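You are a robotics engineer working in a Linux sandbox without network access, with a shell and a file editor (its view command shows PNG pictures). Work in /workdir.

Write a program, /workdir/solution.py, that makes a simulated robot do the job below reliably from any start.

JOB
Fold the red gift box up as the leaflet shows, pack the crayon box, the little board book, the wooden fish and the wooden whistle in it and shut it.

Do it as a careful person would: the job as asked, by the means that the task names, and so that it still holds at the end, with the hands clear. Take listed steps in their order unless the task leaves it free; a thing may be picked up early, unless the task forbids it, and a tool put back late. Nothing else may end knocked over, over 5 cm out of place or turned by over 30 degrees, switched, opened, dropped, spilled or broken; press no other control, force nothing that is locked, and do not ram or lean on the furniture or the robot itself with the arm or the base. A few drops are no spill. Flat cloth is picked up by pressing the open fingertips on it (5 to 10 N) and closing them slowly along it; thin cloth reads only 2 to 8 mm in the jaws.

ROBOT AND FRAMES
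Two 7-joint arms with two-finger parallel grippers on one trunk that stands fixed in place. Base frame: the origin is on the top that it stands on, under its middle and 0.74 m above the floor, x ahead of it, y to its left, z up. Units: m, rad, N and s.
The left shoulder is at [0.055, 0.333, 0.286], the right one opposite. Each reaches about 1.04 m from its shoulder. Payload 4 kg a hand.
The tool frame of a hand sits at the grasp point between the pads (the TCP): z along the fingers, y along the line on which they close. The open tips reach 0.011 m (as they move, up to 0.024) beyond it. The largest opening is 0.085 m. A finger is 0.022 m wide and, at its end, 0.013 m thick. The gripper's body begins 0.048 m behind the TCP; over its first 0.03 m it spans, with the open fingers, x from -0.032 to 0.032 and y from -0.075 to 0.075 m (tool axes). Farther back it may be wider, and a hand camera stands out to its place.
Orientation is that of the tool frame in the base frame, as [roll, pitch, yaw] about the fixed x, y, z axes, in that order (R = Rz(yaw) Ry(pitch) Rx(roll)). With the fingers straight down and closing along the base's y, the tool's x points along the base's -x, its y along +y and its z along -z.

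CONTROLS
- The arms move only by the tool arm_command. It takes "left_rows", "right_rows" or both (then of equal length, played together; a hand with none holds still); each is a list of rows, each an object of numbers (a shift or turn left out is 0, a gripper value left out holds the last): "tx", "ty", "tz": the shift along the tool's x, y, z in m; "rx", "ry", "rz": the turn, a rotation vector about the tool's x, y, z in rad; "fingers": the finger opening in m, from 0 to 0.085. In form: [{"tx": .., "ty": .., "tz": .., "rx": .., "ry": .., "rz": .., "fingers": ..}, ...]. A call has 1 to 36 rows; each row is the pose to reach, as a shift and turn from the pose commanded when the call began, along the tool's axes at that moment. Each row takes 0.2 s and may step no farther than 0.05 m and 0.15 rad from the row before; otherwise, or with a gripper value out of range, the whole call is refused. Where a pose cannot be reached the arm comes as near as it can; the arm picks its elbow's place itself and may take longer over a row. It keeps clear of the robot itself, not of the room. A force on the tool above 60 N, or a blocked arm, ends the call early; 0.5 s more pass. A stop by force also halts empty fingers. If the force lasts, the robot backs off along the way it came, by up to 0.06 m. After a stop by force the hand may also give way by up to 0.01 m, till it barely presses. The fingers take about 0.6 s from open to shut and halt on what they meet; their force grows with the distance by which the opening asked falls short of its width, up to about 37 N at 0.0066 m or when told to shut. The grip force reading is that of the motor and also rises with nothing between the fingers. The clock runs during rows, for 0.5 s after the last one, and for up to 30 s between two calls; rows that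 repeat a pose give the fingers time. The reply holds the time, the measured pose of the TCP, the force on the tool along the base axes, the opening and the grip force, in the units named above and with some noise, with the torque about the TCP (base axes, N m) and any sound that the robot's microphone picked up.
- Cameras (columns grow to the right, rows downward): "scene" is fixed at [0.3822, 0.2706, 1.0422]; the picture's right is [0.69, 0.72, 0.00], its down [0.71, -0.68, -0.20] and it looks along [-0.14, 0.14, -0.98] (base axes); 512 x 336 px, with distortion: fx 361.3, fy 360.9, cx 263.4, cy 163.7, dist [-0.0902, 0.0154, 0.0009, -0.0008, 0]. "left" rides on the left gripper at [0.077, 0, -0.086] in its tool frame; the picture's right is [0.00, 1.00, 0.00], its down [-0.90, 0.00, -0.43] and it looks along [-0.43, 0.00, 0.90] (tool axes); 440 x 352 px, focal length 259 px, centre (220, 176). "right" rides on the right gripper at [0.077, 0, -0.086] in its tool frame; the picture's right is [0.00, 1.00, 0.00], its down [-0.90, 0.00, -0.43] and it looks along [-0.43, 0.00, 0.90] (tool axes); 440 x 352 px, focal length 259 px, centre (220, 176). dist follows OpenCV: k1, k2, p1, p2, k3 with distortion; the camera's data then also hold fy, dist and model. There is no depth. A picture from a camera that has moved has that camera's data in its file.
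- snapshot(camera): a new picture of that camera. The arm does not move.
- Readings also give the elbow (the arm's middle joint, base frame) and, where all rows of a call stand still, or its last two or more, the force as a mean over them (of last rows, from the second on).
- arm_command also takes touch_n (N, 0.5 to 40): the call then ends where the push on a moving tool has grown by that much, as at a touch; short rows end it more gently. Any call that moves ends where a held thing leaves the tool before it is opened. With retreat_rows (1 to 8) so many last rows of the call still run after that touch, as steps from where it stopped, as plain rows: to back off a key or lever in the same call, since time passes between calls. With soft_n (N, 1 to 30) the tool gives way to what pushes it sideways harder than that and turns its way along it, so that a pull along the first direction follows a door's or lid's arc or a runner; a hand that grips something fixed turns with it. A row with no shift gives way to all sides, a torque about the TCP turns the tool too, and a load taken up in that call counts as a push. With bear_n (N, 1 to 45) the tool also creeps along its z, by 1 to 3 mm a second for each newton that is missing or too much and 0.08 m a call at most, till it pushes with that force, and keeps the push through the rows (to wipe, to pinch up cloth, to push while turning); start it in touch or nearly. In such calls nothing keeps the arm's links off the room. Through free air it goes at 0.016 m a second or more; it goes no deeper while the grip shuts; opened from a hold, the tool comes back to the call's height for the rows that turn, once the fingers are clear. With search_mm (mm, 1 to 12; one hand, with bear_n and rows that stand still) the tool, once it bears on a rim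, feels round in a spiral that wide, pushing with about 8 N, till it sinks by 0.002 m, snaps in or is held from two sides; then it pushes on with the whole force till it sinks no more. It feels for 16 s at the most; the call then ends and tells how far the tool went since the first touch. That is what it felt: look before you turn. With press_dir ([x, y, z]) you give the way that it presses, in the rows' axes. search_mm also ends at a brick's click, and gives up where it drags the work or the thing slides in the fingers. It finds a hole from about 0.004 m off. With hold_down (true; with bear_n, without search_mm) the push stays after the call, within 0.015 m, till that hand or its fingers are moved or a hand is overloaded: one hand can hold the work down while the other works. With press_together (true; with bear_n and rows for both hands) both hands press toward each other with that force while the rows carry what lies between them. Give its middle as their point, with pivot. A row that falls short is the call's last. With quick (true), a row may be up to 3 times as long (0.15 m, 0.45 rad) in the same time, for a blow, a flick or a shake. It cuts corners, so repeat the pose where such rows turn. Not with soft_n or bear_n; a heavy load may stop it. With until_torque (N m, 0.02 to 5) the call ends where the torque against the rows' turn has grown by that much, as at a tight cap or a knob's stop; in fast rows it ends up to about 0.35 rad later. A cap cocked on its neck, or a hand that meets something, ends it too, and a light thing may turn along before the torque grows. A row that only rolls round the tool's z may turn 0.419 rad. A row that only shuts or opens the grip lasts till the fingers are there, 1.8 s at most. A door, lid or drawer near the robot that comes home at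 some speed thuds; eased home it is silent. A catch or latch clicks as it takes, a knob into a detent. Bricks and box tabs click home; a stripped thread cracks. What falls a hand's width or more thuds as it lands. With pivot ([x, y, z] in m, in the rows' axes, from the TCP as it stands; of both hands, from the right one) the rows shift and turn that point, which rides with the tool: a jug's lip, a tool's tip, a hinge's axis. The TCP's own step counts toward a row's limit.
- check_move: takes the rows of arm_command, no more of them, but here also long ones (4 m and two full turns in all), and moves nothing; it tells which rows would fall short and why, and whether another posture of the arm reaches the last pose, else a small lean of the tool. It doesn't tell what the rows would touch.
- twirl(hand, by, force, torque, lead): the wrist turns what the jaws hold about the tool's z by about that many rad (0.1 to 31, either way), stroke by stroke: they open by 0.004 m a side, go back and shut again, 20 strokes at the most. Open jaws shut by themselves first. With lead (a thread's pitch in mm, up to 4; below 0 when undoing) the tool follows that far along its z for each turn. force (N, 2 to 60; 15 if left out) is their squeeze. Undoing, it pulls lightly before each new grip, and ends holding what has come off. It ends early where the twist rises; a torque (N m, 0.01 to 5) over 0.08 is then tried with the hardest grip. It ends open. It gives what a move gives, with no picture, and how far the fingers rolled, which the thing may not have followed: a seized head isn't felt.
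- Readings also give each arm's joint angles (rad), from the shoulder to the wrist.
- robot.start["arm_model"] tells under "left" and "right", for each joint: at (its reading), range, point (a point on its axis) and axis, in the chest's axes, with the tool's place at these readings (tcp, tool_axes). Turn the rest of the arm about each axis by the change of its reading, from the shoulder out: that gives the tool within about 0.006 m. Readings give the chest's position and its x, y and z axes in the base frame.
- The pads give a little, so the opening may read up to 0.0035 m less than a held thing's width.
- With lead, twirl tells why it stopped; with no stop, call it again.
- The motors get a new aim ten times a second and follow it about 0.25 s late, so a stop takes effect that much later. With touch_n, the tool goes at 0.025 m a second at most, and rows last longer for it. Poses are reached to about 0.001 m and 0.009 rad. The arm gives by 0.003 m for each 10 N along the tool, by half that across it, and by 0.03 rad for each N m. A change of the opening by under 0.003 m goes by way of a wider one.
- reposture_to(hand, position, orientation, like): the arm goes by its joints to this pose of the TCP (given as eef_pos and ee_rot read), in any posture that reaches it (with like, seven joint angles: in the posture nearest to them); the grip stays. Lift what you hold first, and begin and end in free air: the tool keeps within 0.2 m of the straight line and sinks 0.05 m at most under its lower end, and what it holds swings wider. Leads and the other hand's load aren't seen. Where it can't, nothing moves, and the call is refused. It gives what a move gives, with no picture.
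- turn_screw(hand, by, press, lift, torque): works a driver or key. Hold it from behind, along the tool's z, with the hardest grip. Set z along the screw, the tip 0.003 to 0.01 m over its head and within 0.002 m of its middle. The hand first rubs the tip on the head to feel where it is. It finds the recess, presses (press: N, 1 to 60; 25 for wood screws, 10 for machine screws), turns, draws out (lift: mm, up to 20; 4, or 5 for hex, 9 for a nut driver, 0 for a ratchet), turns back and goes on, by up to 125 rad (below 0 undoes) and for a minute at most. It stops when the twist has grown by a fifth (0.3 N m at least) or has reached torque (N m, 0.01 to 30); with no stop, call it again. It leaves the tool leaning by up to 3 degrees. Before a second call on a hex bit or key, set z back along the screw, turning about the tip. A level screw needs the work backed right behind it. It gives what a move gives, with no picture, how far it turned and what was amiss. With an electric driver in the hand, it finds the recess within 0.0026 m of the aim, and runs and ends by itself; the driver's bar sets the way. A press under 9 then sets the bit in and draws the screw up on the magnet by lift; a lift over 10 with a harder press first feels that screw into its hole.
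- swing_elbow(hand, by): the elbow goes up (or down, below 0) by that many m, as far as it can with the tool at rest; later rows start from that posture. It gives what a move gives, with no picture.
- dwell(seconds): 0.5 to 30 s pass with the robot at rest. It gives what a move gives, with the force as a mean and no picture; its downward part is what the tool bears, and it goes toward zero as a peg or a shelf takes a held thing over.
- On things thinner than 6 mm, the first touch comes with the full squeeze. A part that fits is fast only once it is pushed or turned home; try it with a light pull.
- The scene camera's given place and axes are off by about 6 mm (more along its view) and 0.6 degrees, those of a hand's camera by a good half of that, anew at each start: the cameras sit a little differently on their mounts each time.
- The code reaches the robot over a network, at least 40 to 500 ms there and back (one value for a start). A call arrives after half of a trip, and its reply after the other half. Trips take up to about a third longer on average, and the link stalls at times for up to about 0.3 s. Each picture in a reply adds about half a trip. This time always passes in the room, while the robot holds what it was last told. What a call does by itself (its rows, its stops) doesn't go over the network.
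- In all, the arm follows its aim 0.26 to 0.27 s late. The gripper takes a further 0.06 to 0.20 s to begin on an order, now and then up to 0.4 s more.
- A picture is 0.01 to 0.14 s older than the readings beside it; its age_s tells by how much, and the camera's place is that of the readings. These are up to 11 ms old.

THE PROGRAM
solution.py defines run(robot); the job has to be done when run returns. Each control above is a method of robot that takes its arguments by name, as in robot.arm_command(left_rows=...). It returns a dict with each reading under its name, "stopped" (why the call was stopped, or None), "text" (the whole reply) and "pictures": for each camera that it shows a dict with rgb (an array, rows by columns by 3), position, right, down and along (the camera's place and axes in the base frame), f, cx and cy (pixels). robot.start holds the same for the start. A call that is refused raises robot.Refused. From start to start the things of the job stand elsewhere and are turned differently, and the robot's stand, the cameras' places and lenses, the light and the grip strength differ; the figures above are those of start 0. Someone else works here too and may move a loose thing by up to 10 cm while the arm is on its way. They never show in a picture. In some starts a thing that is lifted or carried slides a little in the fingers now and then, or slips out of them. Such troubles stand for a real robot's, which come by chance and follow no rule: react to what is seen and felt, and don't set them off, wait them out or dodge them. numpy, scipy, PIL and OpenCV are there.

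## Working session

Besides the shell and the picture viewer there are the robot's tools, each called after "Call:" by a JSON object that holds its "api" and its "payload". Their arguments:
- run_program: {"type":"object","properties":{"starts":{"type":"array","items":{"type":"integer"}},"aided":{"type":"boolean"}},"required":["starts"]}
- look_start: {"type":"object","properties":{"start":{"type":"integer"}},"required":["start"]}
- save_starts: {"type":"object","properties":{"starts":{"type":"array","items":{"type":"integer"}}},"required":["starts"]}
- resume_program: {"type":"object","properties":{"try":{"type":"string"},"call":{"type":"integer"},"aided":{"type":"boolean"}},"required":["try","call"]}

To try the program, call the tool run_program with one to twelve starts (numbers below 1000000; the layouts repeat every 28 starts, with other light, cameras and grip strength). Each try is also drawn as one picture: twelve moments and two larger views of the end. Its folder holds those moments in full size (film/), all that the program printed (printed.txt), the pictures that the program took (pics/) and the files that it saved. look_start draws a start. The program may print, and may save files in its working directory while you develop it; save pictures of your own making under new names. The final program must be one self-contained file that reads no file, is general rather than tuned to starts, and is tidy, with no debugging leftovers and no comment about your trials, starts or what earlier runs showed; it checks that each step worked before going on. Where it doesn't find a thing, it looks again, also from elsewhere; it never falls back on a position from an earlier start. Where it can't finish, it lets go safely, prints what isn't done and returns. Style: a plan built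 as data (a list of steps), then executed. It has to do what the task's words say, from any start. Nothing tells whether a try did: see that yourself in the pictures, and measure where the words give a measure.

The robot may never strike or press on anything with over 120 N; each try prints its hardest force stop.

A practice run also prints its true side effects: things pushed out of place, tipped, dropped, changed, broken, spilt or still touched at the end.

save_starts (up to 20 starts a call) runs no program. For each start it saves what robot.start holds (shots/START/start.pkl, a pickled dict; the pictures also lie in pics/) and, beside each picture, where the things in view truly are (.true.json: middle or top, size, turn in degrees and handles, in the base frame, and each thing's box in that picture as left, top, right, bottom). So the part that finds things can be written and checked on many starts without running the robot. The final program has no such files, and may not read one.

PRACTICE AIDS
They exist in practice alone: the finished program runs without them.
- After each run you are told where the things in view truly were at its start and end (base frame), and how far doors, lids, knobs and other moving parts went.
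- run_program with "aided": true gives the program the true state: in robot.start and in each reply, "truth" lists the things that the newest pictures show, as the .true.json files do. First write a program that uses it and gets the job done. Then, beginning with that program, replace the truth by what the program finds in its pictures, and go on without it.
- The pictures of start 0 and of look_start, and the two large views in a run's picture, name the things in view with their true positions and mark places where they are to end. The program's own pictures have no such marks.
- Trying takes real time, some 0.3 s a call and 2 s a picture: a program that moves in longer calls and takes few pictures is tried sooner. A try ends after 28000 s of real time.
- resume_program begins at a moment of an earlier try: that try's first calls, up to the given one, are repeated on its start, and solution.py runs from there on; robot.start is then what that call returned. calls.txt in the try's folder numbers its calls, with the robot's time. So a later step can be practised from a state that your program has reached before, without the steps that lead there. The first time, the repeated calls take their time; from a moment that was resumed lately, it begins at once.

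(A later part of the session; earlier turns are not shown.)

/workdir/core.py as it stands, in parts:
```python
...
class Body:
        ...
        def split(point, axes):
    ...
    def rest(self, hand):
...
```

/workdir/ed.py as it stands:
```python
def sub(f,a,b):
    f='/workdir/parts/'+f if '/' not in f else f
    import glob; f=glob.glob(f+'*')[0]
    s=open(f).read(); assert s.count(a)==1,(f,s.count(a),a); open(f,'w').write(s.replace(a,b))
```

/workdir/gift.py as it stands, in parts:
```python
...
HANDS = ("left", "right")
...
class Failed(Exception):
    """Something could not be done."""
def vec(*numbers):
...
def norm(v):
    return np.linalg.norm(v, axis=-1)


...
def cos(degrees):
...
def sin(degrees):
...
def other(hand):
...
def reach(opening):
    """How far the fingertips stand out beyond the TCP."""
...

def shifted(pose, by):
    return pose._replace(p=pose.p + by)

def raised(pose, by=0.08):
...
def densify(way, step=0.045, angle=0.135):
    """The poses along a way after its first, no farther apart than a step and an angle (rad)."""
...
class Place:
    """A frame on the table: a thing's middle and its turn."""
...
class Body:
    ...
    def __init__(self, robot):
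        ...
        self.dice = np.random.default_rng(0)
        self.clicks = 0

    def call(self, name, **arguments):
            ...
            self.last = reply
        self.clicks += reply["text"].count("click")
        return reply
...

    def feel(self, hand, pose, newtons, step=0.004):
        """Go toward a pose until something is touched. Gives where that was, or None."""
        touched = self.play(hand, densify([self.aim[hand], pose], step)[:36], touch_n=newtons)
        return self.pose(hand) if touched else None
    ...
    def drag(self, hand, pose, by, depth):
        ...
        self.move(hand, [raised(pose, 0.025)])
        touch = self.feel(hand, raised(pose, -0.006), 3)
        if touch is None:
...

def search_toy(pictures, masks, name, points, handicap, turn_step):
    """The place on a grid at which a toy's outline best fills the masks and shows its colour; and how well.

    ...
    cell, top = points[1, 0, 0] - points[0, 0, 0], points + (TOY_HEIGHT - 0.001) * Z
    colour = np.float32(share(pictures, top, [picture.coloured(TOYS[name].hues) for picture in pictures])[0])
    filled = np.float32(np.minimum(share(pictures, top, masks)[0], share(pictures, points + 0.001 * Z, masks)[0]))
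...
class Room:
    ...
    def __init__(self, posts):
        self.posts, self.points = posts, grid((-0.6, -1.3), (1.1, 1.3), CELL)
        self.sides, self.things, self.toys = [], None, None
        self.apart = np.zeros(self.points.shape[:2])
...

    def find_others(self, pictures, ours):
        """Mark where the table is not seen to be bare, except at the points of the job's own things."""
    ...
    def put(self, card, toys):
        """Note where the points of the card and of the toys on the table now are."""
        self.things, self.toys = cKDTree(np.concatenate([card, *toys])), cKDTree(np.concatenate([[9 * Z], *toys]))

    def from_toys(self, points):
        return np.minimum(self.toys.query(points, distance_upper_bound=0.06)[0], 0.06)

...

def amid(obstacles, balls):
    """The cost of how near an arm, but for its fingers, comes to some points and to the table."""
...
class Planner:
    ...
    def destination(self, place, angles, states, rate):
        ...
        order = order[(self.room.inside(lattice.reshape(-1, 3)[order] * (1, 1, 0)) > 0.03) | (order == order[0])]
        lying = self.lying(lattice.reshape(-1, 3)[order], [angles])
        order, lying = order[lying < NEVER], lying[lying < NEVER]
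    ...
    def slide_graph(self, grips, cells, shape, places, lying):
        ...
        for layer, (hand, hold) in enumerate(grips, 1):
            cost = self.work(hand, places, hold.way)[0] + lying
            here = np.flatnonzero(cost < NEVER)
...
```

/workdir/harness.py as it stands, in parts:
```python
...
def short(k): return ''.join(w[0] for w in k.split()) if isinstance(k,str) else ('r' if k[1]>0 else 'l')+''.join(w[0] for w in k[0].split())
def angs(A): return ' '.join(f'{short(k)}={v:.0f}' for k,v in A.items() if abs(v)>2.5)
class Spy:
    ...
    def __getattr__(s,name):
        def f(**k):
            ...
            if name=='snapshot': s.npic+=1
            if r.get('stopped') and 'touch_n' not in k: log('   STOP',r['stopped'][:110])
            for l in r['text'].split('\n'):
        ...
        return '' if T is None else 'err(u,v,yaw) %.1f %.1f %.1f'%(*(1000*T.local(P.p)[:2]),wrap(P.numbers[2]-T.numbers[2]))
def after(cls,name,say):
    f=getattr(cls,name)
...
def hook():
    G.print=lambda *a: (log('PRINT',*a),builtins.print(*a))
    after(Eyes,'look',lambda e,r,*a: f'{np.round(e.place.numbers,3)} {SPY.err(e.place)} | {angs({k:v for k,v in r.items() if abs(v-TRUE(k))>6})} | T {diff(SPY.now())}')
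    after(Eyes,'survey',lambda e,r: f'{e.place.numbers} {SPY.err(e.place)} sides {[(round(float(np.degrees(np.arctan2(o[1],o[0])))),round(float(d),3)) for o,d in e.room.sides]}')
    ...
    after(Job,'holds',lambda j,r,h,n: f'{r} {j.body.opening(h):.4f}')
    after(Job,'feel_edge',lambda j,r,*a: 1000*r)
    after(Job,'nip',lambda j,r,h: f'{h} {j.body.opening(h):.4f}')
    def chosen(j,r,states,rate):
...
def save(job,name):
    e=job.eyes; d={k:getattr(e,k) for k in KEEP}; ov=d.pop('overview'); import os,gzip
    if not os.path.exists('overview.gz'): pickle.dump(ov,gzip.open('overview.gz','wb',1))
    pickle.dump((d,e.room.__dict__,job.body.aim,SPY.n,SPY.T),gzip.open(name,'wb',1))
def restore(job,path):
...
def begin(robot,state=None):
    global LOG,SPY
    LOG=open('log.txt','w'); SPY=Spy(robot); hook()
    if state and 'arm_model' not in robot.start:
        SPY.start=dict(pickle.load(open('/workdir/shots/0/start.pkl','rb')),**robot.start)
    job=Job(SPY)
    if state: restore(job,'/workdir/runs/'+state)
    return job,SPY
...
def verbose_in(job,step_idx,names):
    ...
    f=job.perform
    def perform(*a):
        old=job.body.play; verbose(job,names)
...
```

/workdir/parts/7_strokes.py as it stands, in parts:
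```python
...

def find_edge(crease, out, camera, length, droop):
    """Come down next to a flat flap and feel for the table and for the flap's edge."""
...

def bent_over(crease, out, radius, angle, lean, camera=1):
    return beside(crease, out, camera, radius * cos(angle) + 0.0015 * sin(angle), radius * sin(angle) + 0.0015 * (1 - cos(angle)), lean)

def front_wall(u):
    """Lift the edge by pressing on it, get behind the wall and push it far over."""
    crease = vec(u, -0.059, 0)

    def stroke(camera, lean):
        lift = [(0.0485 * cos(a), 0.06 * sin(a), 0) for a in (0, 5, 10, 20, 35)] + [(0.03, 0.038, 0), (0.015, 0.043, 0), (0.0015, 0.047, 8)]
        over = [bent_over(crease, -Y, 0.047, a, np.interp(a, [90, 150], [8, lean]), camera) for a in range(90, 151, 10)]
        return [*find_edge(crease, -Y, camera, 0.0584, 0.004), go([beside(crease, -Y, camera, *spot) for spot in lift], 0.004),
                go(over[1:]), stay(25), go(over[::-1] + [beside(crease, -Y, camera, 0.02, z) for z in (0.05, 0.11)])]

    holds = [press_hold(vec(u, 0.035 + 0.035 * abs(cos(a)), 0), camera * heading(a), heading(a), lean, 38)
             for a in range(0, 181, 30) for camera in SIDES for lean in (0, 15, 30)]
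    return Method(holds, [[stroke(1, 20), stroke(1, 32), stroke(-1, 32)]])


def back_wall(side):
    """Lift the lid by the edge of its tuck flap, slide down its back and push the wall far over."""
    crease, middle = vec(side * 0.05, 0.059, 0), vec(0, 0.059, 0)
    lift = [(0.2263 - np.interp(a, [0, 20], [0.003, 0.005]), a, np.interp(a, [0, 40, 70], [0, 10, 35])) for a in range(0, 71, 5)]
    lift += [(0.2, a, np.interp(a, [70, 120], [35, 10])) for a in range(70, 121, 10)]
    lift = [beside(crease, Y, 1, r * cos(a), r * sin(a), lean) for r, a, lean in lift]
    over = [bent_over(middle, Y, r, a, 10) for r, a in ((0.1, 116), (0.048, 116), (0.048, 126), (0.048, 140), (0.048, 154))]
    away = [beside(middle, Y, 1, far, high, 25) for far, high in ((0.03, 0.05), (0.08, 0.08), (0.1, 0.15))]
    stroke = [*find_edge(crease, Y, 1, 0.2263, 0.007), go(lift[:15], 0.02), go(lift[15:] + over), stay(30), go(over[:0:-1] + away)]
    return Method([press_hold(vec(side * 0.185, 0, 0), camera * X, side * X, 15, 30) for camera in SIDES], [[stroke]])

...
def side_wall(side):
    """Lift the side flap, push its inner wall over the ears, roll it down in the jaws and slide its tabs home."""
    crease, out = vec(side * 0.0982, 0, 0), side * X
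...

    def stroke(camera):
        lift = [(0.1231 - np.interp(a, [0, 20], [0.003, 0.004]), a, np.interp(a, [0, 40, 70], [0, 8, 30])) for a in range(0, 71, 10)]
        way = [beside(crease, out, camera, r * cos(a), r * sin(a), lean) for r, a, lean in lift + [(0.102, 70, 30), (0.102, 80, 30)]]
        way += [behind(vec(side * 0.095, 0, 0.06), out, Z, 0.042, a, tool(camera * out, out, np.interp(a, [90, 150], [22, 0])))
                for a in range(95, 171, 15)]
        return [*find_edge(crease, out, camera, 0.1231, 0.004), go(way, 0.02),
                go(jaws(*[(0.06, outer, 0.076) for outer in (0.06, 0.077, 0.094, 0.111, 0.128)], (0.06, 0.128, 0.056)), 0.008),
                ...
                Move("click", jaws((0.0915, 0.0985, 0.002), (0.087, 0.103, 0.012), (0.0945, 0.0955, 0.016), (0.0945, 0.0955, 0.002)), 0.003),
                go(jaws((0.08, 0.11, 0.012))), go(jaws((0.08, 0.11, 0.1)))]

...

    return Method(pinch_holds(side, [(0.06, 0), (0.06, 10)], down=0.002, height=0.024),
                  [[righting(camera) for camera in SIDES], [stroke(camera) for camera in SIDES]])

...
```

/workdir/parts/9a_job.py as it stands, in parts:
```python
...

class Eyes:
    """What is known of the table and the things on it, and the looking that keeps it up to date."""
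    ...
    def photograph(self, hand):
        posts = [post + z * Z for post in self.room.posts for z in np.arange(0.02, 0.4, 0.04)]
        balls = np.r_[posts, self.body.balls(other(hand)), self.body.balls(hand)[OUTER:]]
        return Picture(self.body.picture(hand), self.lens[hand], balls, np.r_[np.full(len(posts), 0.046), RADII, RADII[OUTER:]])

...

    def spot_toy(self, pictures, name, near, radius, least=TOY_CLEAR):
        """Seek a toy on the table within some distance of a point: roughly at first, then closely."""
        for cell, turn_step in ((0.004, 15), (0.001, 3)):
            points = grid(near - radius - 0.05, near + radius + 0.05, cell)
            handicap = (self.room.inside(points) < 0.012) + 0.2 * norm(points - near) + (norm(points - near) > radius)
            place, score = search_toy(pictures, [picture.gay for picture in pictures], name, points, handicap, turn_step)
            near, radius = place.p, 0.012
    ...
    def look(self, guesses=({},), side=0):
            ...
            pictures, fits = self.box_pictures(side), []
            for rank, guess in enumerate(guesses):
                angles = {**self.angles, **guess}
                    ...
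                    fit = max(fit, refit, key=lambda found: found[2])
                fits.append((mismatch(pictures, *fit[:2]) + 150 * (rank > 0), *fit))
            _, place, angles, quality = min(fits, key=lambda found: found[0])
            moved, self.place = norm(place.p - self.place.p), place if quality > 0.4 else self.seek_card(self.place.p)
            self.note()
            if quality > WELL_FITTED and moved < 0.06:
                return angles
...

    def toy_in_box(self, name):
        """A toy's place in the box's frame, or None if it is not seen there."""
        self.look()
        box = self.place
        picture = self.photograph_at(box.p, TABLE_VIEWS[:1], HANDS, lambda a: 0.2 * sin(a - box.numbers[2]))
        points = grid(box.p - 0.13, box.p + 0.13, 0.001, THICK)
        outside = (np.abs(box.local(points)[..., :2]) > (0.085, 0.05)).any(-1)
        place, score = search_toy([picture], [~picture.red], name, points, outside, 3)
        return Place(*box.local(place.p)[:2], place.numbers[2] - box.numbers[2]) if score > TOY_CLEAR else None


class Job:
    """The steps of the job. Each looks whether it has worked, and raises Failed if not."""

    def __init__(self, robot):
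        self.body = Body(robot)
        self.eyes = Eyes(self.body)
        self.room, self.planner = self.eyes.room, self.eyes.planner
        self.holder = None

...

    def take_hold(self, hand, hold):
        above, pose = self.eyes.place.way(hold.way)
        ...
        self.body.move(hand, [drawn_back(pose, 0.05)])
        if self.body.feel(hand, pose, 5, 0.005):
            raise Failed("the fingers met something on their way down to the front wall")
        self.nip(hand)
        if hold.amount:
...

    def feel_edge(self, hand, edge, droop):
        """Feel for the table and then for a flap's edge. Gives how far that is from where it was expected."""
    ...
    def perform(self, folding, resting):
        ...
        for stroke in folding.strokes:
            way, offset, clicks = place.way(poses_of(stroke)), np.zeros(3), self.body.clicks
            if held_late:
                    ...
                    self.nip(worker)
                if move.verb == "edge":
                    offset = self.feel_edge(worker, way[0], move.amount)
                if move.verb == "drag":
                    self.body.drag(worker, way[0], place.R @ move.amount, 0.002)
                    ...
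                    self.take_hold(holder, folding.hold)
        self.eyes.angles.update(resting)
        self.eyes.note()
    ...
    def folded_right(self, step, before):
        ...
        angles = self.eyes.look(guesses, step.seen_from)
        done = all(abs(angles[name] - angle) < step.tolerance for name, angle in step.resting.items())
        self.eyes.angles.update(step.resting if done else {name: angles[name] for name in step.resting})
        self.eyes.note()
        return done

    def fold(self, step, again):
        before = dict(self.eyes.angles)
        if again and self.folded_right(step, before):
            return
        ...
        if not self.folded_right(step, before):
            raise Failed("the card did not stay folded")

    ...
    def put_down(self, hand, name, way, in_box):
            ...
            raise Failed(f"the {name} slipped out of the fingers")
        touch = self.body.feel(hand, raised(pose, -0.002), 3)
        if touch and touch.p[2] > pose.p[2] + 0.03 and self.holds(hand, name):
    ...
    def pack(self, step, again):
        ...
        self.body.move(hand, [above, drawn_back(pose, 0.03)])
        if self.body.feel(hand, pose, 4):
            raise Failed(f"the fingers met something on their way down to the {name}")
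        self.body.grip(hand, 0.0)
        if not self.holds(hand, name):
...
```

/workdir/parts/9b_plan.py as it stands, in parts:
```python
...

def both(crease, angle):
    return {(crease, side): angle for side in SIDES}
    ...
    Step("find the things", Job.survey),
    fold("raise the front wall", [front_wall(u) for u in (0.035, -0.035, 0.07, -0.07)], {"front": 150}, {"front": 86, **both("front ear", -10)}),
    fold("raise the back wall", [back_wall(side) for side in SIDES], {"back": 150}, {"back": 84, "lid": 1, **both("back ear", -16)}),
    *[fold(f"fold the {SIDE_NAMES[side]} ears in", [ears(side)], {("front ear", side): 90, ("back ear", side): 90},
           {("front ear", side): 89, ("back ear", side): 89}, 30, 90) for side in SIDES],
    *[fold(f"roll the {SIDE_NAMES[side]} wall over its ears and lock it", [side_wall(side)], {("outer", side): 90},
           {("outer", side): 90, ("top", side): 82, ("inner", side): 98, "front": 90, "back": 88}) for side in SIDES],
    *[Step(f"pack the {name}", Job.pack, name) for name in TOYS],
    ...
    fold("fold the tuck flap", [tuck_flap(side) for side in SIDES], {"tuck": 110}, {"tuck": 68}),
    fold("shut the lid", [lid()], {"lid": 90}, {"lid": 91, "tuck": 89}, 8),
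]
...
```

View /workdir/v/a.png

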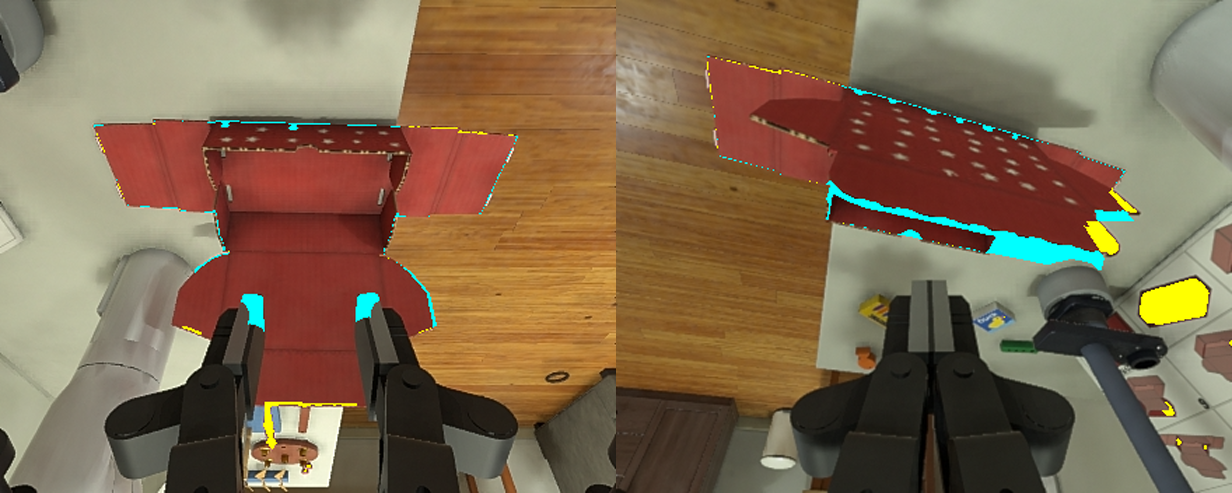

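```bash
cd /workdir && python - <<'E'
from ed import sub
import re
s=open('parts/7_strokes.py').read()
a=s.index('def find_edge'); b=s.index('def bent_over')
s=s[:a]+'''def lifting(crease, out, camera, length, angles):
    """Come down beyond the table's edge, get under a flap that overhangs it, and carry the flap up through some angles."""
    def at(far, high):
        return beside(crease, out, camera, far, high, 30)

    radius = length - 0.012
    return [go([at(length + 0.012, 0.11), at(length + 0.012, 0.02)]), Move("dip", [at(length + 0.012, -0.026), at(radius, -0.024)], None),
            go([at(radius * cos(a), radius * sin(a)) for a in angles], 0.02)]


'''+s[b:]
a=s.index('def front_wall'); b=s.index('    holds = [press_hold(vec(u, 0.035')
s=s[:a]+'''def front_wall(u):
    """Lift the edge by pressing on it till it stays off the table, do so again from lower down, and push the wall far over."""
    crease = vec(u, -0.059, 0)

    def stroke(camera, lean):
        def way(*spots):
            return [beside(crease, -Y, camera, *spot) for spot in spots]

        def lift(*angles):
            return way((0.068, -0.001), *[(0.0475 * cos(a), 0.061 * sin(a) - 0.001) for a in angles])

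        over = [bent_over(crease, -Y, 0.047, a, np.interp(a, [90, 150], [8, lean]), camera) for a in range(90, 151, 10)]
        return [go(way((0.068, 0.09), (0.068, 0.03))), Move("lower", way((0.068, 0.0015)), None),
                go(lift(0, 5, 10, 20, 27) + way((0.064, 0.026), (0.068, 0.015)), 0.004),
                go(lift(0, 5, 10, 20, 35) + way((0.03, 0.038), (0.015, 0.043), (0.0015, 0.047, 8)), 0.004),
                go(over[1:]), stay(25), go(over[::-1] + way((0.02, 0.05), (0.02, 0.11)))]

'''+s[b:]
a=s.index('    lift = [(0.2263'); b=s.index('    over = [bent_over(middle')
s=s[:a]+'''    lift = [beside(crease, Y, 1, 0.2 * cos(a), 0.2 * sin(a), np.interp(a, [70, 120], [32, 10])) for a in range(70, 121, 10)]
'''+s[b:]
s=s.replace("stroke = [*find_edge(crease, Y, 1, 0.2263, 0.007), go(lift[:15], 0.02), go(lift[15:] + over), stay(30)","stroke = [*lifting(crease, Y, 1, 0.2263, range(0, 61, 10)), go(lift + over), stay(30)")
a=s.index('        lift = [(0.1231'); b=s.index('        way += [behind(vec(side * 0.095, 0, 0.06)')
s=s[:a]+'''        way = [beside(crease, out, camera, 0.102 * cos(a), 0.102 * sin(a), 30) for a in (70, 80)]
'''+s[b:]
s=s.replace("return [*find_edge(crease, out, camera, 0.1231, 0.004), go(way, 0.02),","return [*lifting(crease, out, camera, 0.1231, range(0, 61, 10)), go(way, 0.02),")
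s=s.replace('''                go(jaws((0.08, 0.11, 0.012))), go(jaws((0.08, 0.11, 0.1)))]''','''                go(jaws((0.08, 0.11, 0.012))), go(jaws((0.08, 0.11, 0.085))),
                Move("click", jaws(*[(0.09, 0.09, z) for z in (0.085, 0.066, 0.06, 0.057, 0.054)]), 0.003), go(jaws((0.08, 0.11, 0.1)))]''')
s=s.replace("roll it down in the jaws and slide its tabs home.","roll it down in the jaws, and slide or press its tabs home.")
open('parts/7_strokes.py','w').write(s)

sub('8','''            if move.verb == "edge":
                cost += 0.3 * (self.room.inside(at_places(places, move.way[0].p[None]))[:, 0] < 0.015)
''','''            if move.verb == "dip":
                cost += penalty(-self.room.inside(at_places(places, finger_ends(move.way[-1]))).max(1), 0.012, 0.035)
''')
sub('1','''def shifted(pose, by):''','''def finger_ends(pose, back=0.0):
    """The corners (4, 3) of the fingers' backs at their tips, or so far behind them."""
    return pose.p + np.array([(x, y * (pose.opening / 2 + 0.006), reach(pose.opening) - back) for x in (-0.011, 0.011) for y in (-1, 1)]) @ pose.R.T


def shifted(pose, by):''')
sub('6','''    def find_others(''','''    def widen(self, point):
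        """The table was met at a point: move out any side that was taken to pass inside it."""
        self.sides = [(out, max(distance, point @ out + 0.01)) for out, distance in self.sides]

    def find_others(''')
sub('4','touch = self.feel(hand, raised(pose, -0.006), 3)','touch = self.feel(hand, raised(pose, -0.006))')
sub('4','def feel(self, hand, pose, newtons, step=0.004):','def feel(self, hand, pose):')
sub('4','densify([self.aim[hand], pose], step)[:36], touch_n=newtons)','densify([self.aim[hand], pose], 0.005)[:36], touch_n=4.0)')
s=open('parts/9a_job.py').read()
a=s.index('    def feel_edge'); b=s.index('    def perform')
s=s[:a]+'''    def dip(self, hand, way):
        """Reach down past the table's edge and go on along a way."""
        touch = self.body.feel(hand, way[0])
        if touch:
            self.room.widen(finger_ends(touch).mean(0))
            raise Failed("the fingers met something at the table's edge")
        self.body.move(hand, way[1:], 0.01)

    def make(self, move, folding):
        """One move of a stroke."""
        body, hand, place = self.body, folding.worker, self.eyes.place
        way = place.way(move.way)
        if move.verb == "go":
            body.move(hand, way, move.amount)
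        if move.verb == "stay":
            body.wait(move.amount)
        if move.verb == "nip":
            self.nip(hand)
        if move.verb == "lower":
            self.lower(hand, way[0])
        if move.verb == "dip":
            self.dip(hand, way)
        if move.verb == "click":
            for pose in way:
                if not body.clicked:
                    body.move(hand, [pose], move.amount)
        if move.verb == "drag":
            body.drag(hand, way[0], place.R @ move.amount, 0.002)
        if move.verb == "hold":
            self.take_hold(other(hand), folding.hold)

'''+s[b:]
a=s.index('            way, offset, clicks = '); b=s.index('        self.eyes.angles.update(resting)')
s=s[:a]+'''            way = place.way(poses_of(stroke))
            if held_late:
                self.eyes.make_room(worker, way)
            self.body.travel(worker, way[0], self.room)
            for move in stroke:
                self.make(move, folding)
'''+s[b:]
open('parts/9a_job.py','w').write(s)
sub('9a','''    def take_hold(self''','''    def lower(self, hand, pose):
        if self.body.feel(hand, pose):
            raise Failed("the fingers met something on their way down")

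    def take_hold(self''')
sub('9a','''        if self.body.feel(hand, pose, 5, 0.005):
            raise Failed("the fingers met something on their way down to the front wall")
''','''        self.lower(hand, pose)
''')
sub('9a','''        if self.body.feel(hand, pose, 4):
            raise Failed(f"the fingers met something on their way down to the {name}")
''','''        self.lower(hand, pose)
''')
sub('9a','raised(pose, -0.002), 3)','raised(pose, -0.002))')
sub('4','self.clicks = 0','self.clicked = False')
sub('4','self.clicks += reply["text"].count("click")','self.clicked |= "click" in reply["text"]')
sub('9a','''        done = all(abs(angles[name] - angle) < step.tolerance for name, angle in step.resting.items())
        self.eyes.angles.update(step.resting if done else {name: angles[name] for name in step.resting})
        self.eyes.note()
        return done
''','''        done = all(abs(angles[name] - angle) < step.tolerance for name, angle in step.resting.items())
        self.eyes.angles.update({**step.resting, **step.besides} if done else {name: angles[name] for name in step.resting})
        self.eyes.note()
        return done and (self.body.clicked or not step.clicks)
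''')
sub('9a','''        before = dict(self.eyes.angles)
        if again and''','''        if not again:
            self.unfolded, self.body.clicked = dict(self.eyes.angles), False
        before = self.unfolded
        if again and''')
sub('9a','self.holder = None','self.holder, self.unfolded = None, {}')
sub('9a','raise Failed("the card did not stay folded")','raise Failed("the card did not " + ("lock" if step.clicks else "stay folded"))')
sub('9a','''            _, place, angles, quality = min(fits, key=lambda found: found[0])
''','''            _, place, angles, quality = min(fits, key=lambda found: found[0])
            rivals = [{**angles, **{name: found[2][name] for name in guess}} for found, guess in zip(fits, guesses)]
            angles = min(rivals, key=lambda rival: mismatch(pictures, place, rival) + 150 * (rival is not rivals[0]))
''')
sub('9a','''                fits.append((mismatch(pictures, *fit[:2]) + 150 * (rank > 0), *fit))''','''                fits.append((mismatch(pictures, *fit[:2]), *fit))''')
sub('9a','for rank, guess in enumerate(guesses):','for guess in guesses:')
sub('9a','''        balls = np.r_[posts, self.body.balls(other(hand)), self.body.balls(hand)[OUTER:]]
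        return Picture(self.body.picture(hand), self.lens[hand], balls, np.r_[np.full(len(posts), 0.046), RADII, RADII[OUTER:]])''',
'''        fingers = np.concatenate([finger_ends(self.body.pose(hand), back) for back in (0.004, 0.014, 0.024)])
        balls = np.r_[posts, fingers, self.body.balls(other(hand)), self.body.balls(hand)[OUTER:]]
        radii = np.r_[np.full(len(posts), 0.046), np.full(len(fingers), 0.007), RADII, RADII[OUTER:]]
        return Picture(self.body.picture(hand), self.lens[hand], balls, radii)''')
# toys
sub('5','def search_toy(pictures, masks, name, points, handicap, turn_step):','def search_toy(pictures, masks, colours, name, points, handicap, turn_step):')
sub('5','[picture.coloured(TOYS[name].hues) for picture in pictures])[0])','colours)[0])')
sub('5','best fills the masks and shows its colour; and how well.','best fills the masks and the masks of its colour; and how well.')
sub('9a','''        for cell, turn_step in ((0.004, 15), (0.001, 3)):''','''        masks = [picture.gay for picture in pictures], [picture.coloured(TOYS[name].hues) for picture in pictures]
        for cell, turn_step in ((0.004, 15), (0.001, 3)):''')
sub('9a','''            place, score = search_toy(pictures, [picture.gay for picture in pictures], name, points, handicap, turn_step)''',
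'''            place, score = search_toy(pictures, *masks, name, points, handicap + self.in_box(points), turn_step)''')
sub('9a','''    def spot_toy(self''','''    def in_box(self, points):
        return (np.abs(self.place.local(points)[..., :2]) < (0.09, 0.055)).all(-1)

    def spot_toy(self''')
s=open('parts/9a_job.py').read()
a=s.index('    def toy_in_box'); b=s.index('class Job')
s=s[:a]+'''    def toy_in_box(self, name):
        """A toy's place in the box's frame, or None if it is not seen there. Glare may take its colour away."""
        self.look()
        box = self.place
        points = grid(box.p - 0.13, box.p + 0.13, 0.001, THICK)
        handicap = ~self.in_box(points) + 3 * norm(box.local(points)[..., :2] - SLOTS[name][:2])
        for side in (-90, -20, -160):
            picture = self.photograph_at(box.p, TABLE_VIEWS, HANDS, lambda a: 0.3 * (1 - cos(a - box.numbers[2] - side)))
            colour = picture.coloured(TOYS[name].hues) | (picture.saturation < 0.3)
            place, score = search_toy([picture], [~picture.red], [colour], name, points, handicap, 3)
            if score > TOY_CLEAR:
                return Place(*box.local(place.p)[:2], place.numbers[2] - box.numbers[2])
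        return None


'''+s[b:]
open('parts/9a_job.py','w').write(s)
s=open('parts/9b_plan.py').read()
a=s.index('Step = '); b=s.index('def both')
s=s[:a]+'''Step = namedtuple("Step", "name action toy methods furthest resting besides tolerance seen_from clicks", defaults=[None] * 8)
SIDE_NAMES = {1: "right", -1: "left"}
ATTEMPTS = 4


def fold(name, methods, furthest, resting, besides=(), tolerance=20, seen_from=0, clicks=False):
    """A fold: the ways of doing it, how far its creases are bent, the angles at which they and others then rest."""
    return Step(name, Job.fold, None, methods, furthest, resting, dict(besides), tolerance, seen_from, clicks)


'''+s[b:]
s=s.replace('{"front": 86, **both("front ear", -10)})','{"front": 86}, both("front ear", -10))')
s=s.replace('{"back": 84, "lid": 1, **both("back ear", -16)})','{"back": 84}, both("back ear", -16))')
s=s.replace(': 89}, 30, 90)',': 89}, tolerance=30, seen_from=90)')
s=s.replace('("inner", side): 98, "front": 90, "back": 88})','("inner", side): 98}, {"front": 90, "back": 88}, clicks=True)')
s=s.replace('"tuck": 89}, 8)','"tuck": 89}, tolerance=8)')
open('parts/9b_plan.py','w').write(s)
s=open('harness.py').read()
s=s.replace("    after(Job,'feel_edge',lambda j,r,*a: 1000*r)\n","")
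s=s.replace("abs(v-TRUE(k))>6})}","abs(v-TRUE(k))>6},0)}").replace("def angs(A): return ' '.join(f'{short(k)}={v:.0f}' for k,v in A.items() if abs(v)>2.5)","def angs(A,m=2.5): return ' '.join(f'{short(k)}={v:.0f}' for k,v in A.items() if abs(v)>=m)")
open('harness.py','w').write(s)
E
python build.py; grep -n "def folded_right" -A26 parts/9a_job.py; cat build.py
```

```text
1767 lines
336:    def folded_right(self, step, before):
337-        """Look whether the creases of a fold rest where they should."""
338-        guesses = [{name: before.get(name, 0) * (1 - t) + angle * t for name, angle in step.resting.items()} for t in (1, 0.5, 0)]
339-        guesses += [{**step.resting, name: before.get(name, 0)} for name in step.furthest if len(step.furthest) > 1]
340-        angles = self.eyes.look(guesses, step.seen_from)
341-        done = all(abs(angles[name] - angle) < step.tolerance for name, angle in step.resting.items())
342-        self.eyes.angles.update({**step.resting, **step.besides} if done else {name: angles[name] for name in step.resting})
343-        self.eyes.note()
344-        return done and (self.body.clicked or not step.clicks)
345-
346-    def fold(self, step, again):
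347-        if not again:
348-            self.unfolded, self.body.clicked = dict(self.eyes.angles), False
349-        before = self.unfolded
350-        if again and self.folded_right(step, before):
351-            return
352-        states = [{**before, **{name: before.get(name, 0) * (1 - t) + angle * t for name, angle in step.furthest.items()}}
353-                  for t in (0, 0.1, 0.3, 0.6, 1)]
354-        self.perform(self.bring_box(states, lambda places: self.planner.folding(places, step.methods)), step.resting)
355-        if not self.folded_right(step, before):
356-            raise Failed("the card did not " + ("lock" if step.clicks else "stay folded"))
357-
358-    def takings(self, name):
359-        return self.planner.taking(self.eyes.toys[name].numbers[None], name, self.eyes.obstacles(name))
360-
361-    def free_toy(self, name):
362-        """While a toy lies where no hand takes it up well, draw it away by its top."""
import glob,sys
src=''.join(open(f).read() for f in sorted(glob.glob('/workdir/parts/[0-9]*.py'))).rstrip()+'\n'
open('/workdir/gift.py','w').write(src)
if len(sys.argv)>1: open('/workdir/solution.py','w').write(src)
print(len(src.split('\n')),'lines')
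```

```bash
cd /workdir && python - <<'E'
from ed import sub
sub('9a','''        guesses = [{name: before.get(name, 0) * (1 - t) + angle * t for name, angle in step.resting.items()} for t in (1, 0.5, 0)]
        guesses += [{**step.resting, name: before.get(name, 0)} for name in step.furthest if len(step.furthest) > 1]
''','''        guesses = [partly(before, after, share) for share in (1, 0.5, 0)]
        guesses += [{**after, name: before.get(name, 0)} for name in step.furthest if len(step.furthest) > 1]
''')
sub('9a','def folded_right(self, step, before):','def folded_right(self, step, before, after):')
sub('9a','self.eyes.angles.update({**step.resting, **step.besides} if done else {name: angles[name] for name in step.resting})','self.eyes.angles.update(after if done else {name: angles[name] for name in after})')
sub('9a','''        before = self.unfolded
        if again and self.folded_right(step, before):
            return
        states = [{**before, **{name: before.get(name, 0) * (1 - t) + angle * t for name, angle in step.furthest.items()}}
                  for t in (0, 0.1, 0.3, 0.6, 1)]
        self.perform(self.bring_box(states, lambda places: self.planner.folding(places, step.methods)), step.resting)
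        if not self.folded_right(step, before):''','''        before, after = self.unfolded, {**step.resting, **step.besides}
        if again and self.folded_right(step, before, after):
            return
        states = [{**before, **partly(before, step.furthest, share)} for share in (0, 0.1, 0.3, 0.6, 1)]
        self.perform(self.bring_box(states, lambda places: self.planner.folding(places, step.methods)), after)
        if not self.folded_right(step, before, after):''')
sub('9a','''class Eyes:''','''def partly(before, after, part):
    """The angles of some creases part of the way from what they were."""
    return {name: before.get(name, 0) * (1 - part) + angle * part for name, angle in after.items()}


class Eyes:''')
s=open('parts/9a_job.py').read().replace("partly(before, after, share) for share in","partly(before, after, part) for part in").replace("step.furthest, share)} for share in","step.furthest, part)} for part in"); open('parts/9a_job.py','w').write(s)
E
python build.py; cat > t5.py <<'E'
from offline import *
import sys,resource
for i in map(int,sys.argv[1].split(',')):
    s,arm,room,place,toys=world(i); pl=Planner(arm,room); A={}; out=[]
    for k,st in enumerate(PLAN):
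        if st.methods is None:
            if k==10: toys={}
            continue
        if k in map(int,sys.argv[2].split(',')):
            room.put(place.point(card_points(A)),[toy_points(n,p) for n,p in toys.items()]); t=time.time()
            try:
                c,legs=pl.destination(place,A,states(A,st),lambda P: pl.folding(P,st.methods))
                if legs: place=legs[-1][2][-1]
                out.append(f'{k}: {c:.2f} {len(legs)}L {np.round(place.numbers,2)} in {room.inside(place.p):.2f} {time.time()-t:.0f}s')
            except Failed as e: out.append(f'{k}: NONE')
        A={**A,**st.resting,**st.besides}
    print(i,' | '.join(out),'mem',resource.getrusage(0).ru_maxrss//1000,flush=True)
E
(python t5.py 0,6 1,2,5,6,14 > v/o1.txt &  python t5.py 24,20 1,2,5,6,14 > v/o2.txt; wait); cat v/o1.txt v/o2.txt
```

```text
1771 lines
0 1: 0.03 1L [ 0.28  0.13 70.  ] in 0.14 5s | 2: 0.25 1L [  0.25  -0.07 -50.  ] in 0.17 16s | 5: 1.07 1L [  0.28  -0.04 -10.  ] in 0.14 26s | 6: 1.08 1L [   0.28    0.06 -170.  ] in 0.14 35s | 14: 0.35 1L [  0.28   0.06 -90.  ] in 0.14 23s mem 857
6 1: 1.24 1L [ 0.08 -0.09 78.  ] in 0.27 3s | 2: 2.21 2L [  0.43  -0.52 118.  ] in 0.11 11s | 5: NONE | 6: 2.56 1L [ 0.23 -0.44 88.  ] in 0.13 15s | 14: 0.47 1L [ 0.56 -0.42 58.  ] in 0.10 20s mem 914
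24 1: 0.08 1L [  0.24  -0.16 101.  ] in 0.13 5s | 2: 0.56 1L [  0.21  -0.18 -49.  ] in 0.16 9s | 5: 1.21 1L [ 0.29 -0.08 -9.  ] in 0.08 13s | 6: 1.22 1L [   0.26   -0.11 -179.  ] in 0.11 14s | 14: 0.43 1L [   0.26   -0.11 -109.  ] in 0.11 15s mem 697
20 1: 0.65 1L [   0.23   -0.14 -167.  ] in 0.14 3s | 2: 0.62 1L [  0.23  -0.19 -57.  ] in 0.14 7s | 5: 1.19 1L [ 0.28 -0.07 -7.  ] in 0.09 12s | 6: 1.31 1L [   0.26   -0.12 -177.  ] in 0.11 18s | 14: 0.39 1L [   0.26   -0.12 -107.  ] in 0.11 15s mem 697
```

```bash
cd /workdir && python - <<'E'
from ed import sub
s=open('parts/7_strokes.py').read()
a=s.index('def lifting'); b=s.index('def bent_over')
s=s[:a]+'''def liftings(crease, out, camera, length, preload):
    """Two ways to raise a flat flap to 60 degrees: from underneath where it overhangs the table, or by pressing on its edge."""
    def at(far, high, lean=30):
        return beside(crease, out, camera, far, high, lean)

    under, pressed, clear = length - 0.012, length - preload, length + 0.012
    return [[go([at(clear, 0.11), at(clear, 0.02)]), Move("dip", [at(clear, -0.026), at(under, -0.024)], None),
             go([at(under * cos(a), under * sin(a)) for a in range(0, 61, 10)], 0.02)],
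            [go([at(clear, 0.09, 0), at(clear, 0.03, 0)]), Move("lower", [at(clear, 0.0015, 0)], None),
             go([at(clear, -0.0005, 0), at(pressed, -0.0005, 0)], 0.004),
             go([at((pressed - a * 4e-5) * cos(a), pressed * sin(a), np.interp(a, [0, 40, 70], [0, 8, 30])) for a in range(5, 61, 5)], 0.02)]]


'''+s[b:]
open('parts/7_strokes.py','w').write(s)
sub('7','''    stroke = [*lifting(crease, Y, 1, 0.2263, range(0, 61, 10)), go(lift + over), stay(30), go(over[:0:-1] + away)]
''','''    strokes = [[*lifting, go(lift + over), stay(30), go(over[:0:-1] + away)] for lifting in liftings(crease, Y, 1, 0.2263, 0.0035)]
''')
sub('7','for camera in SIDES], [[stroke]])','for camera in SIDES], [strokes])')
sub('7','''    def stroke(camera):
        way = [beside(crease, out, camera, 0.102''','''    def stroke(camera, lifting):
        way = [beside(crease, out, camera, 0.102''')
sub('7','[*lifting(crease, out, camera, 0.1231, range(0, 61, 10)), go(way, 0.02),','[*lifting, go(way, 0.02),')
sub('7','''    return Method(pinch_holds(side, [(0.06, 0), (0.06, 10)], down=0.002, height=0.024),
                  [[righting(camera) for camera in SIDES], [stroke(camera) for camera in SIDES]])''','''    rolls = [stroke(camera, lifting) for camera in SIDES for lifting in liftings(crease, out, camera, 0.1231, 0.0045)]
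    return Method(pinch_holds(side, [(0.06, 0), (0.06, 10)], down=0.002, height=0.024), [[righting(camera) for camera in SIDES], rolls])''')
sub('8','''            if move.verb == "dip":''','''            if move.verb == "lower":
                cost += 1.0
            if move.verb == "dip":''')
sub('8','''def amid(''','''def bit_by_bit(rate, places):
    """A rating of many places, worked out for a part of them at a time. Each part begins with the first place."""
    return np.concatenate([rate(np.r_[places[:1], part])[1:] for part in np.array_split(places, 1 + len(places) // 1000)])


def amid(''')
sub('8','lying = self.lying(lattice.reshape(-1, 3)[order], [angles])','lying = bit_by_bit(lambda part: self.lying(part, [angles]), lattice.reshape(-1, 3)[order])')
sub('8','cost = self.work(hand, places, hold.way)[0] + lying','cost = bit_by_bit(lambda part: self.work(hand, part, hold.way)[0], places) + lying')
E
python build.py; (python -m cProfile -o v/p.prof t5.py 0 1,2,5,14 > v/o1.txt &  python t5.py 6 1,2,5,6 > v/o2.txt; wait); cat v/o1.txt v/o2.txt; python -c "
import pstats; pstats.Stats('v/p.prof').sort_stats('tottime').print_stats(12)" | tail -16 | cut -c1-130
```

```text
1781 lines
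0 1: 1.03 1L [ 0.28  0.13 70.  ] in 0.14 11s | 2: 0.25 1L [  0.25  -0.07 -50.  ] in 0.17 22s | 5: 1.07 1L [  0.28  -0.04 -10.  ] in 0.14 38s | 14: 0.34 1L [  0.28  -0.07 -90.  ] in 0.14 17s mem 201
6 1: 2.24 1L [ 0.08 -0.09 78.  ] in 0.27 3s | 2: 2.21 2L [  0.43  -0.52 118.  ] in 0.11 12s | 5: 4.16 1L [ 0.26 -0.37 78.  ] in 0.20 22s | 6: 2.56 1L [ 0.23 -0.44 88.  ] in 0.13 14s mem 154

   ncalls  tottime  percall  cumtime  percall filename:lineno(function)
     2574   17.329    0.007   17.633    0.007 /workdir/gift.py:733(from_toys)
   174560   13.729    0.000   13.729    0.000 {method 'reduce' of 'numpy.ufunc' objects}
     2698   10.623    0.004   10.623    0.004 {built-in method scipy.ndimage._nd_image.geometric_transform}
     2698    7.575    0.003   18.681    0.007 /workdir/gift.py:740(from_others)
     4220    5.512    0.001    7.452    0.002 /workdir/gift.py:339(gap)
     7614    5.196    0.001   12.336    0.002 /workdir/gift.py:313(post)
     2538    3.694    0.001    4.319    0.002 /workdir/gift.py:296(balls)
     4312    3.011    0.001    3.550    0.001 /workdir/gift.py:157(at_places)
      160    2.734    0.017   32.793    0.205 /workdir/gift.py:1091(lying)
     2538    1.243    0.000    4.554    0.002 /workdir/gift.py:280(posture)
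    15860    0.933    0.000    3.267    0.000 /workdir/gift.py:61(rotvec)
```

```bash
cd /workdir && python - <<'E'
from ed import sub
sub('1','return np.linalg.norm(v, axis=-1)','return np.sqrt(np.einsum("...i,...i", v, v))')
sub('6','''        return np.minimum(self.toys.query(points, distance_upper_bound=0.06)[0], 0.06)''','''        """How far points are from the toys on the table, up to 0.06."""
        distance, near = np.full(points.shape[:-1], 0.06), np.zeros(points.shape[:-1], bool)
        for middle in self.toy_middles:
            near |= norm(points - middle) < 0.11
        distance[near] = np.minimum(self.toys.query(points[near], distance_upper_bound=0.06)[0], 0.06)
        return distance''')
sub('6','''cKDTree(np.concatenate([[9 * Z], *toys]))
''','''cKDTree(np.concatenate([[9 * Z], *toys]))
        self.toy_middles = [toy.mean(0) for toy in toys]
''')
sub('6','self.sides, self.things, self.toys = [], None, None','self.sides, self.things, self.toys, self.toy_middles = [], None, None, []')
E
python build.py; python t5.py 0 1,2,5,14; cat > solution.py <<'E'
import sys; sys.path.insert(0,'/workdir')
from harness import *
def run(robot):
    job,spy=begin(robot)
    steps(job,0)
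E
python - <<'E'
s=open('/workdir/harness.py').read()
s=s.replace("            if r.get('stopped') and","""            if name in ('arm_command','dwell') and JOB and JOB[0].eyes.place is not None: trace(s,r,k)
            if r.get('stopped') and""")
s=s.replace("def after(cls","""JOB=[];TR=None;LASTT={}
def trace(s,r,k):
    P=JOB[0].eyes.place; h='left' if 'left_rows' in k else 'right' if 'right_rows' in k else LASTT.get('h','left'); LASTT['h']=h
    R=Rotation.from_euler('xyz',r[h+'_ee_rot']).as_matrix(); o=max(r[h+'_opening'],0); tip=P.local(vec(*r[h+'_eef_pos'])+R[:,2]*reach(min(o,.085)))
    ch=[]
    for w in [''.join(x[0] for x in n.split())+'=%d'%round(t['now']) for n,t in s.T.items() if 'now' in t]:
        a,v=w.split('=')
        if abs(LASTT.get(a,0)-int(v))>1: ch.append(w); LASTT[a]=int(v)
    F=lambda h: ' '.join('%d'%round(x) for x in vec(*r[h+'_contact_force'])@P.R)
    TR.write('[%d] %s %s o%.1f F(%s) Fo(%s) %s %s%s\\n'%(s.n,h[0],' '.join('%.0f'%(1000*x) for x in tip),1000*o,F(h),F(other(h)),' '.join(ch),s.err(P)[12:],' STOP' if r.get('stopped') else '')); TR.flush()
def after(cls""")
s=s.replace("    global LOG,SPY\n","    global LOG,SPY,TR\n    TR=open('trace.txt','w')\n").replace("    job=Job(SPY)\n","    job=Job(SPY); JOB.append(job)\n")
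s=s.replace("    if not os.path.exists('overview.gz'): pickle.dump(ov,gzip.open('overview.gz','wb',1))\n","    if not os.path.exists('overview.gz'): pickle.dump(ov[-2:],gzip.open('overview.gz','wb',1))\n")
open('/workdir/harness.py','w').write(s)
E
rm -f runs/*/overview.gz
```

```text
1787 lines
0 1: 1.03 1L [ 0.28  0.13 70.  ] in 0.14 7s | 2: 0.25 1L [  0.25  -0.07 -50.  ] in 0.17 12s | 5: 1.07 1L [  0.28  -0.04 -10.  ] in 0.14 24s | 14: 0.34 1L [  0.28  -0.07 -90.  ] in 0.14 12s mem 199
```

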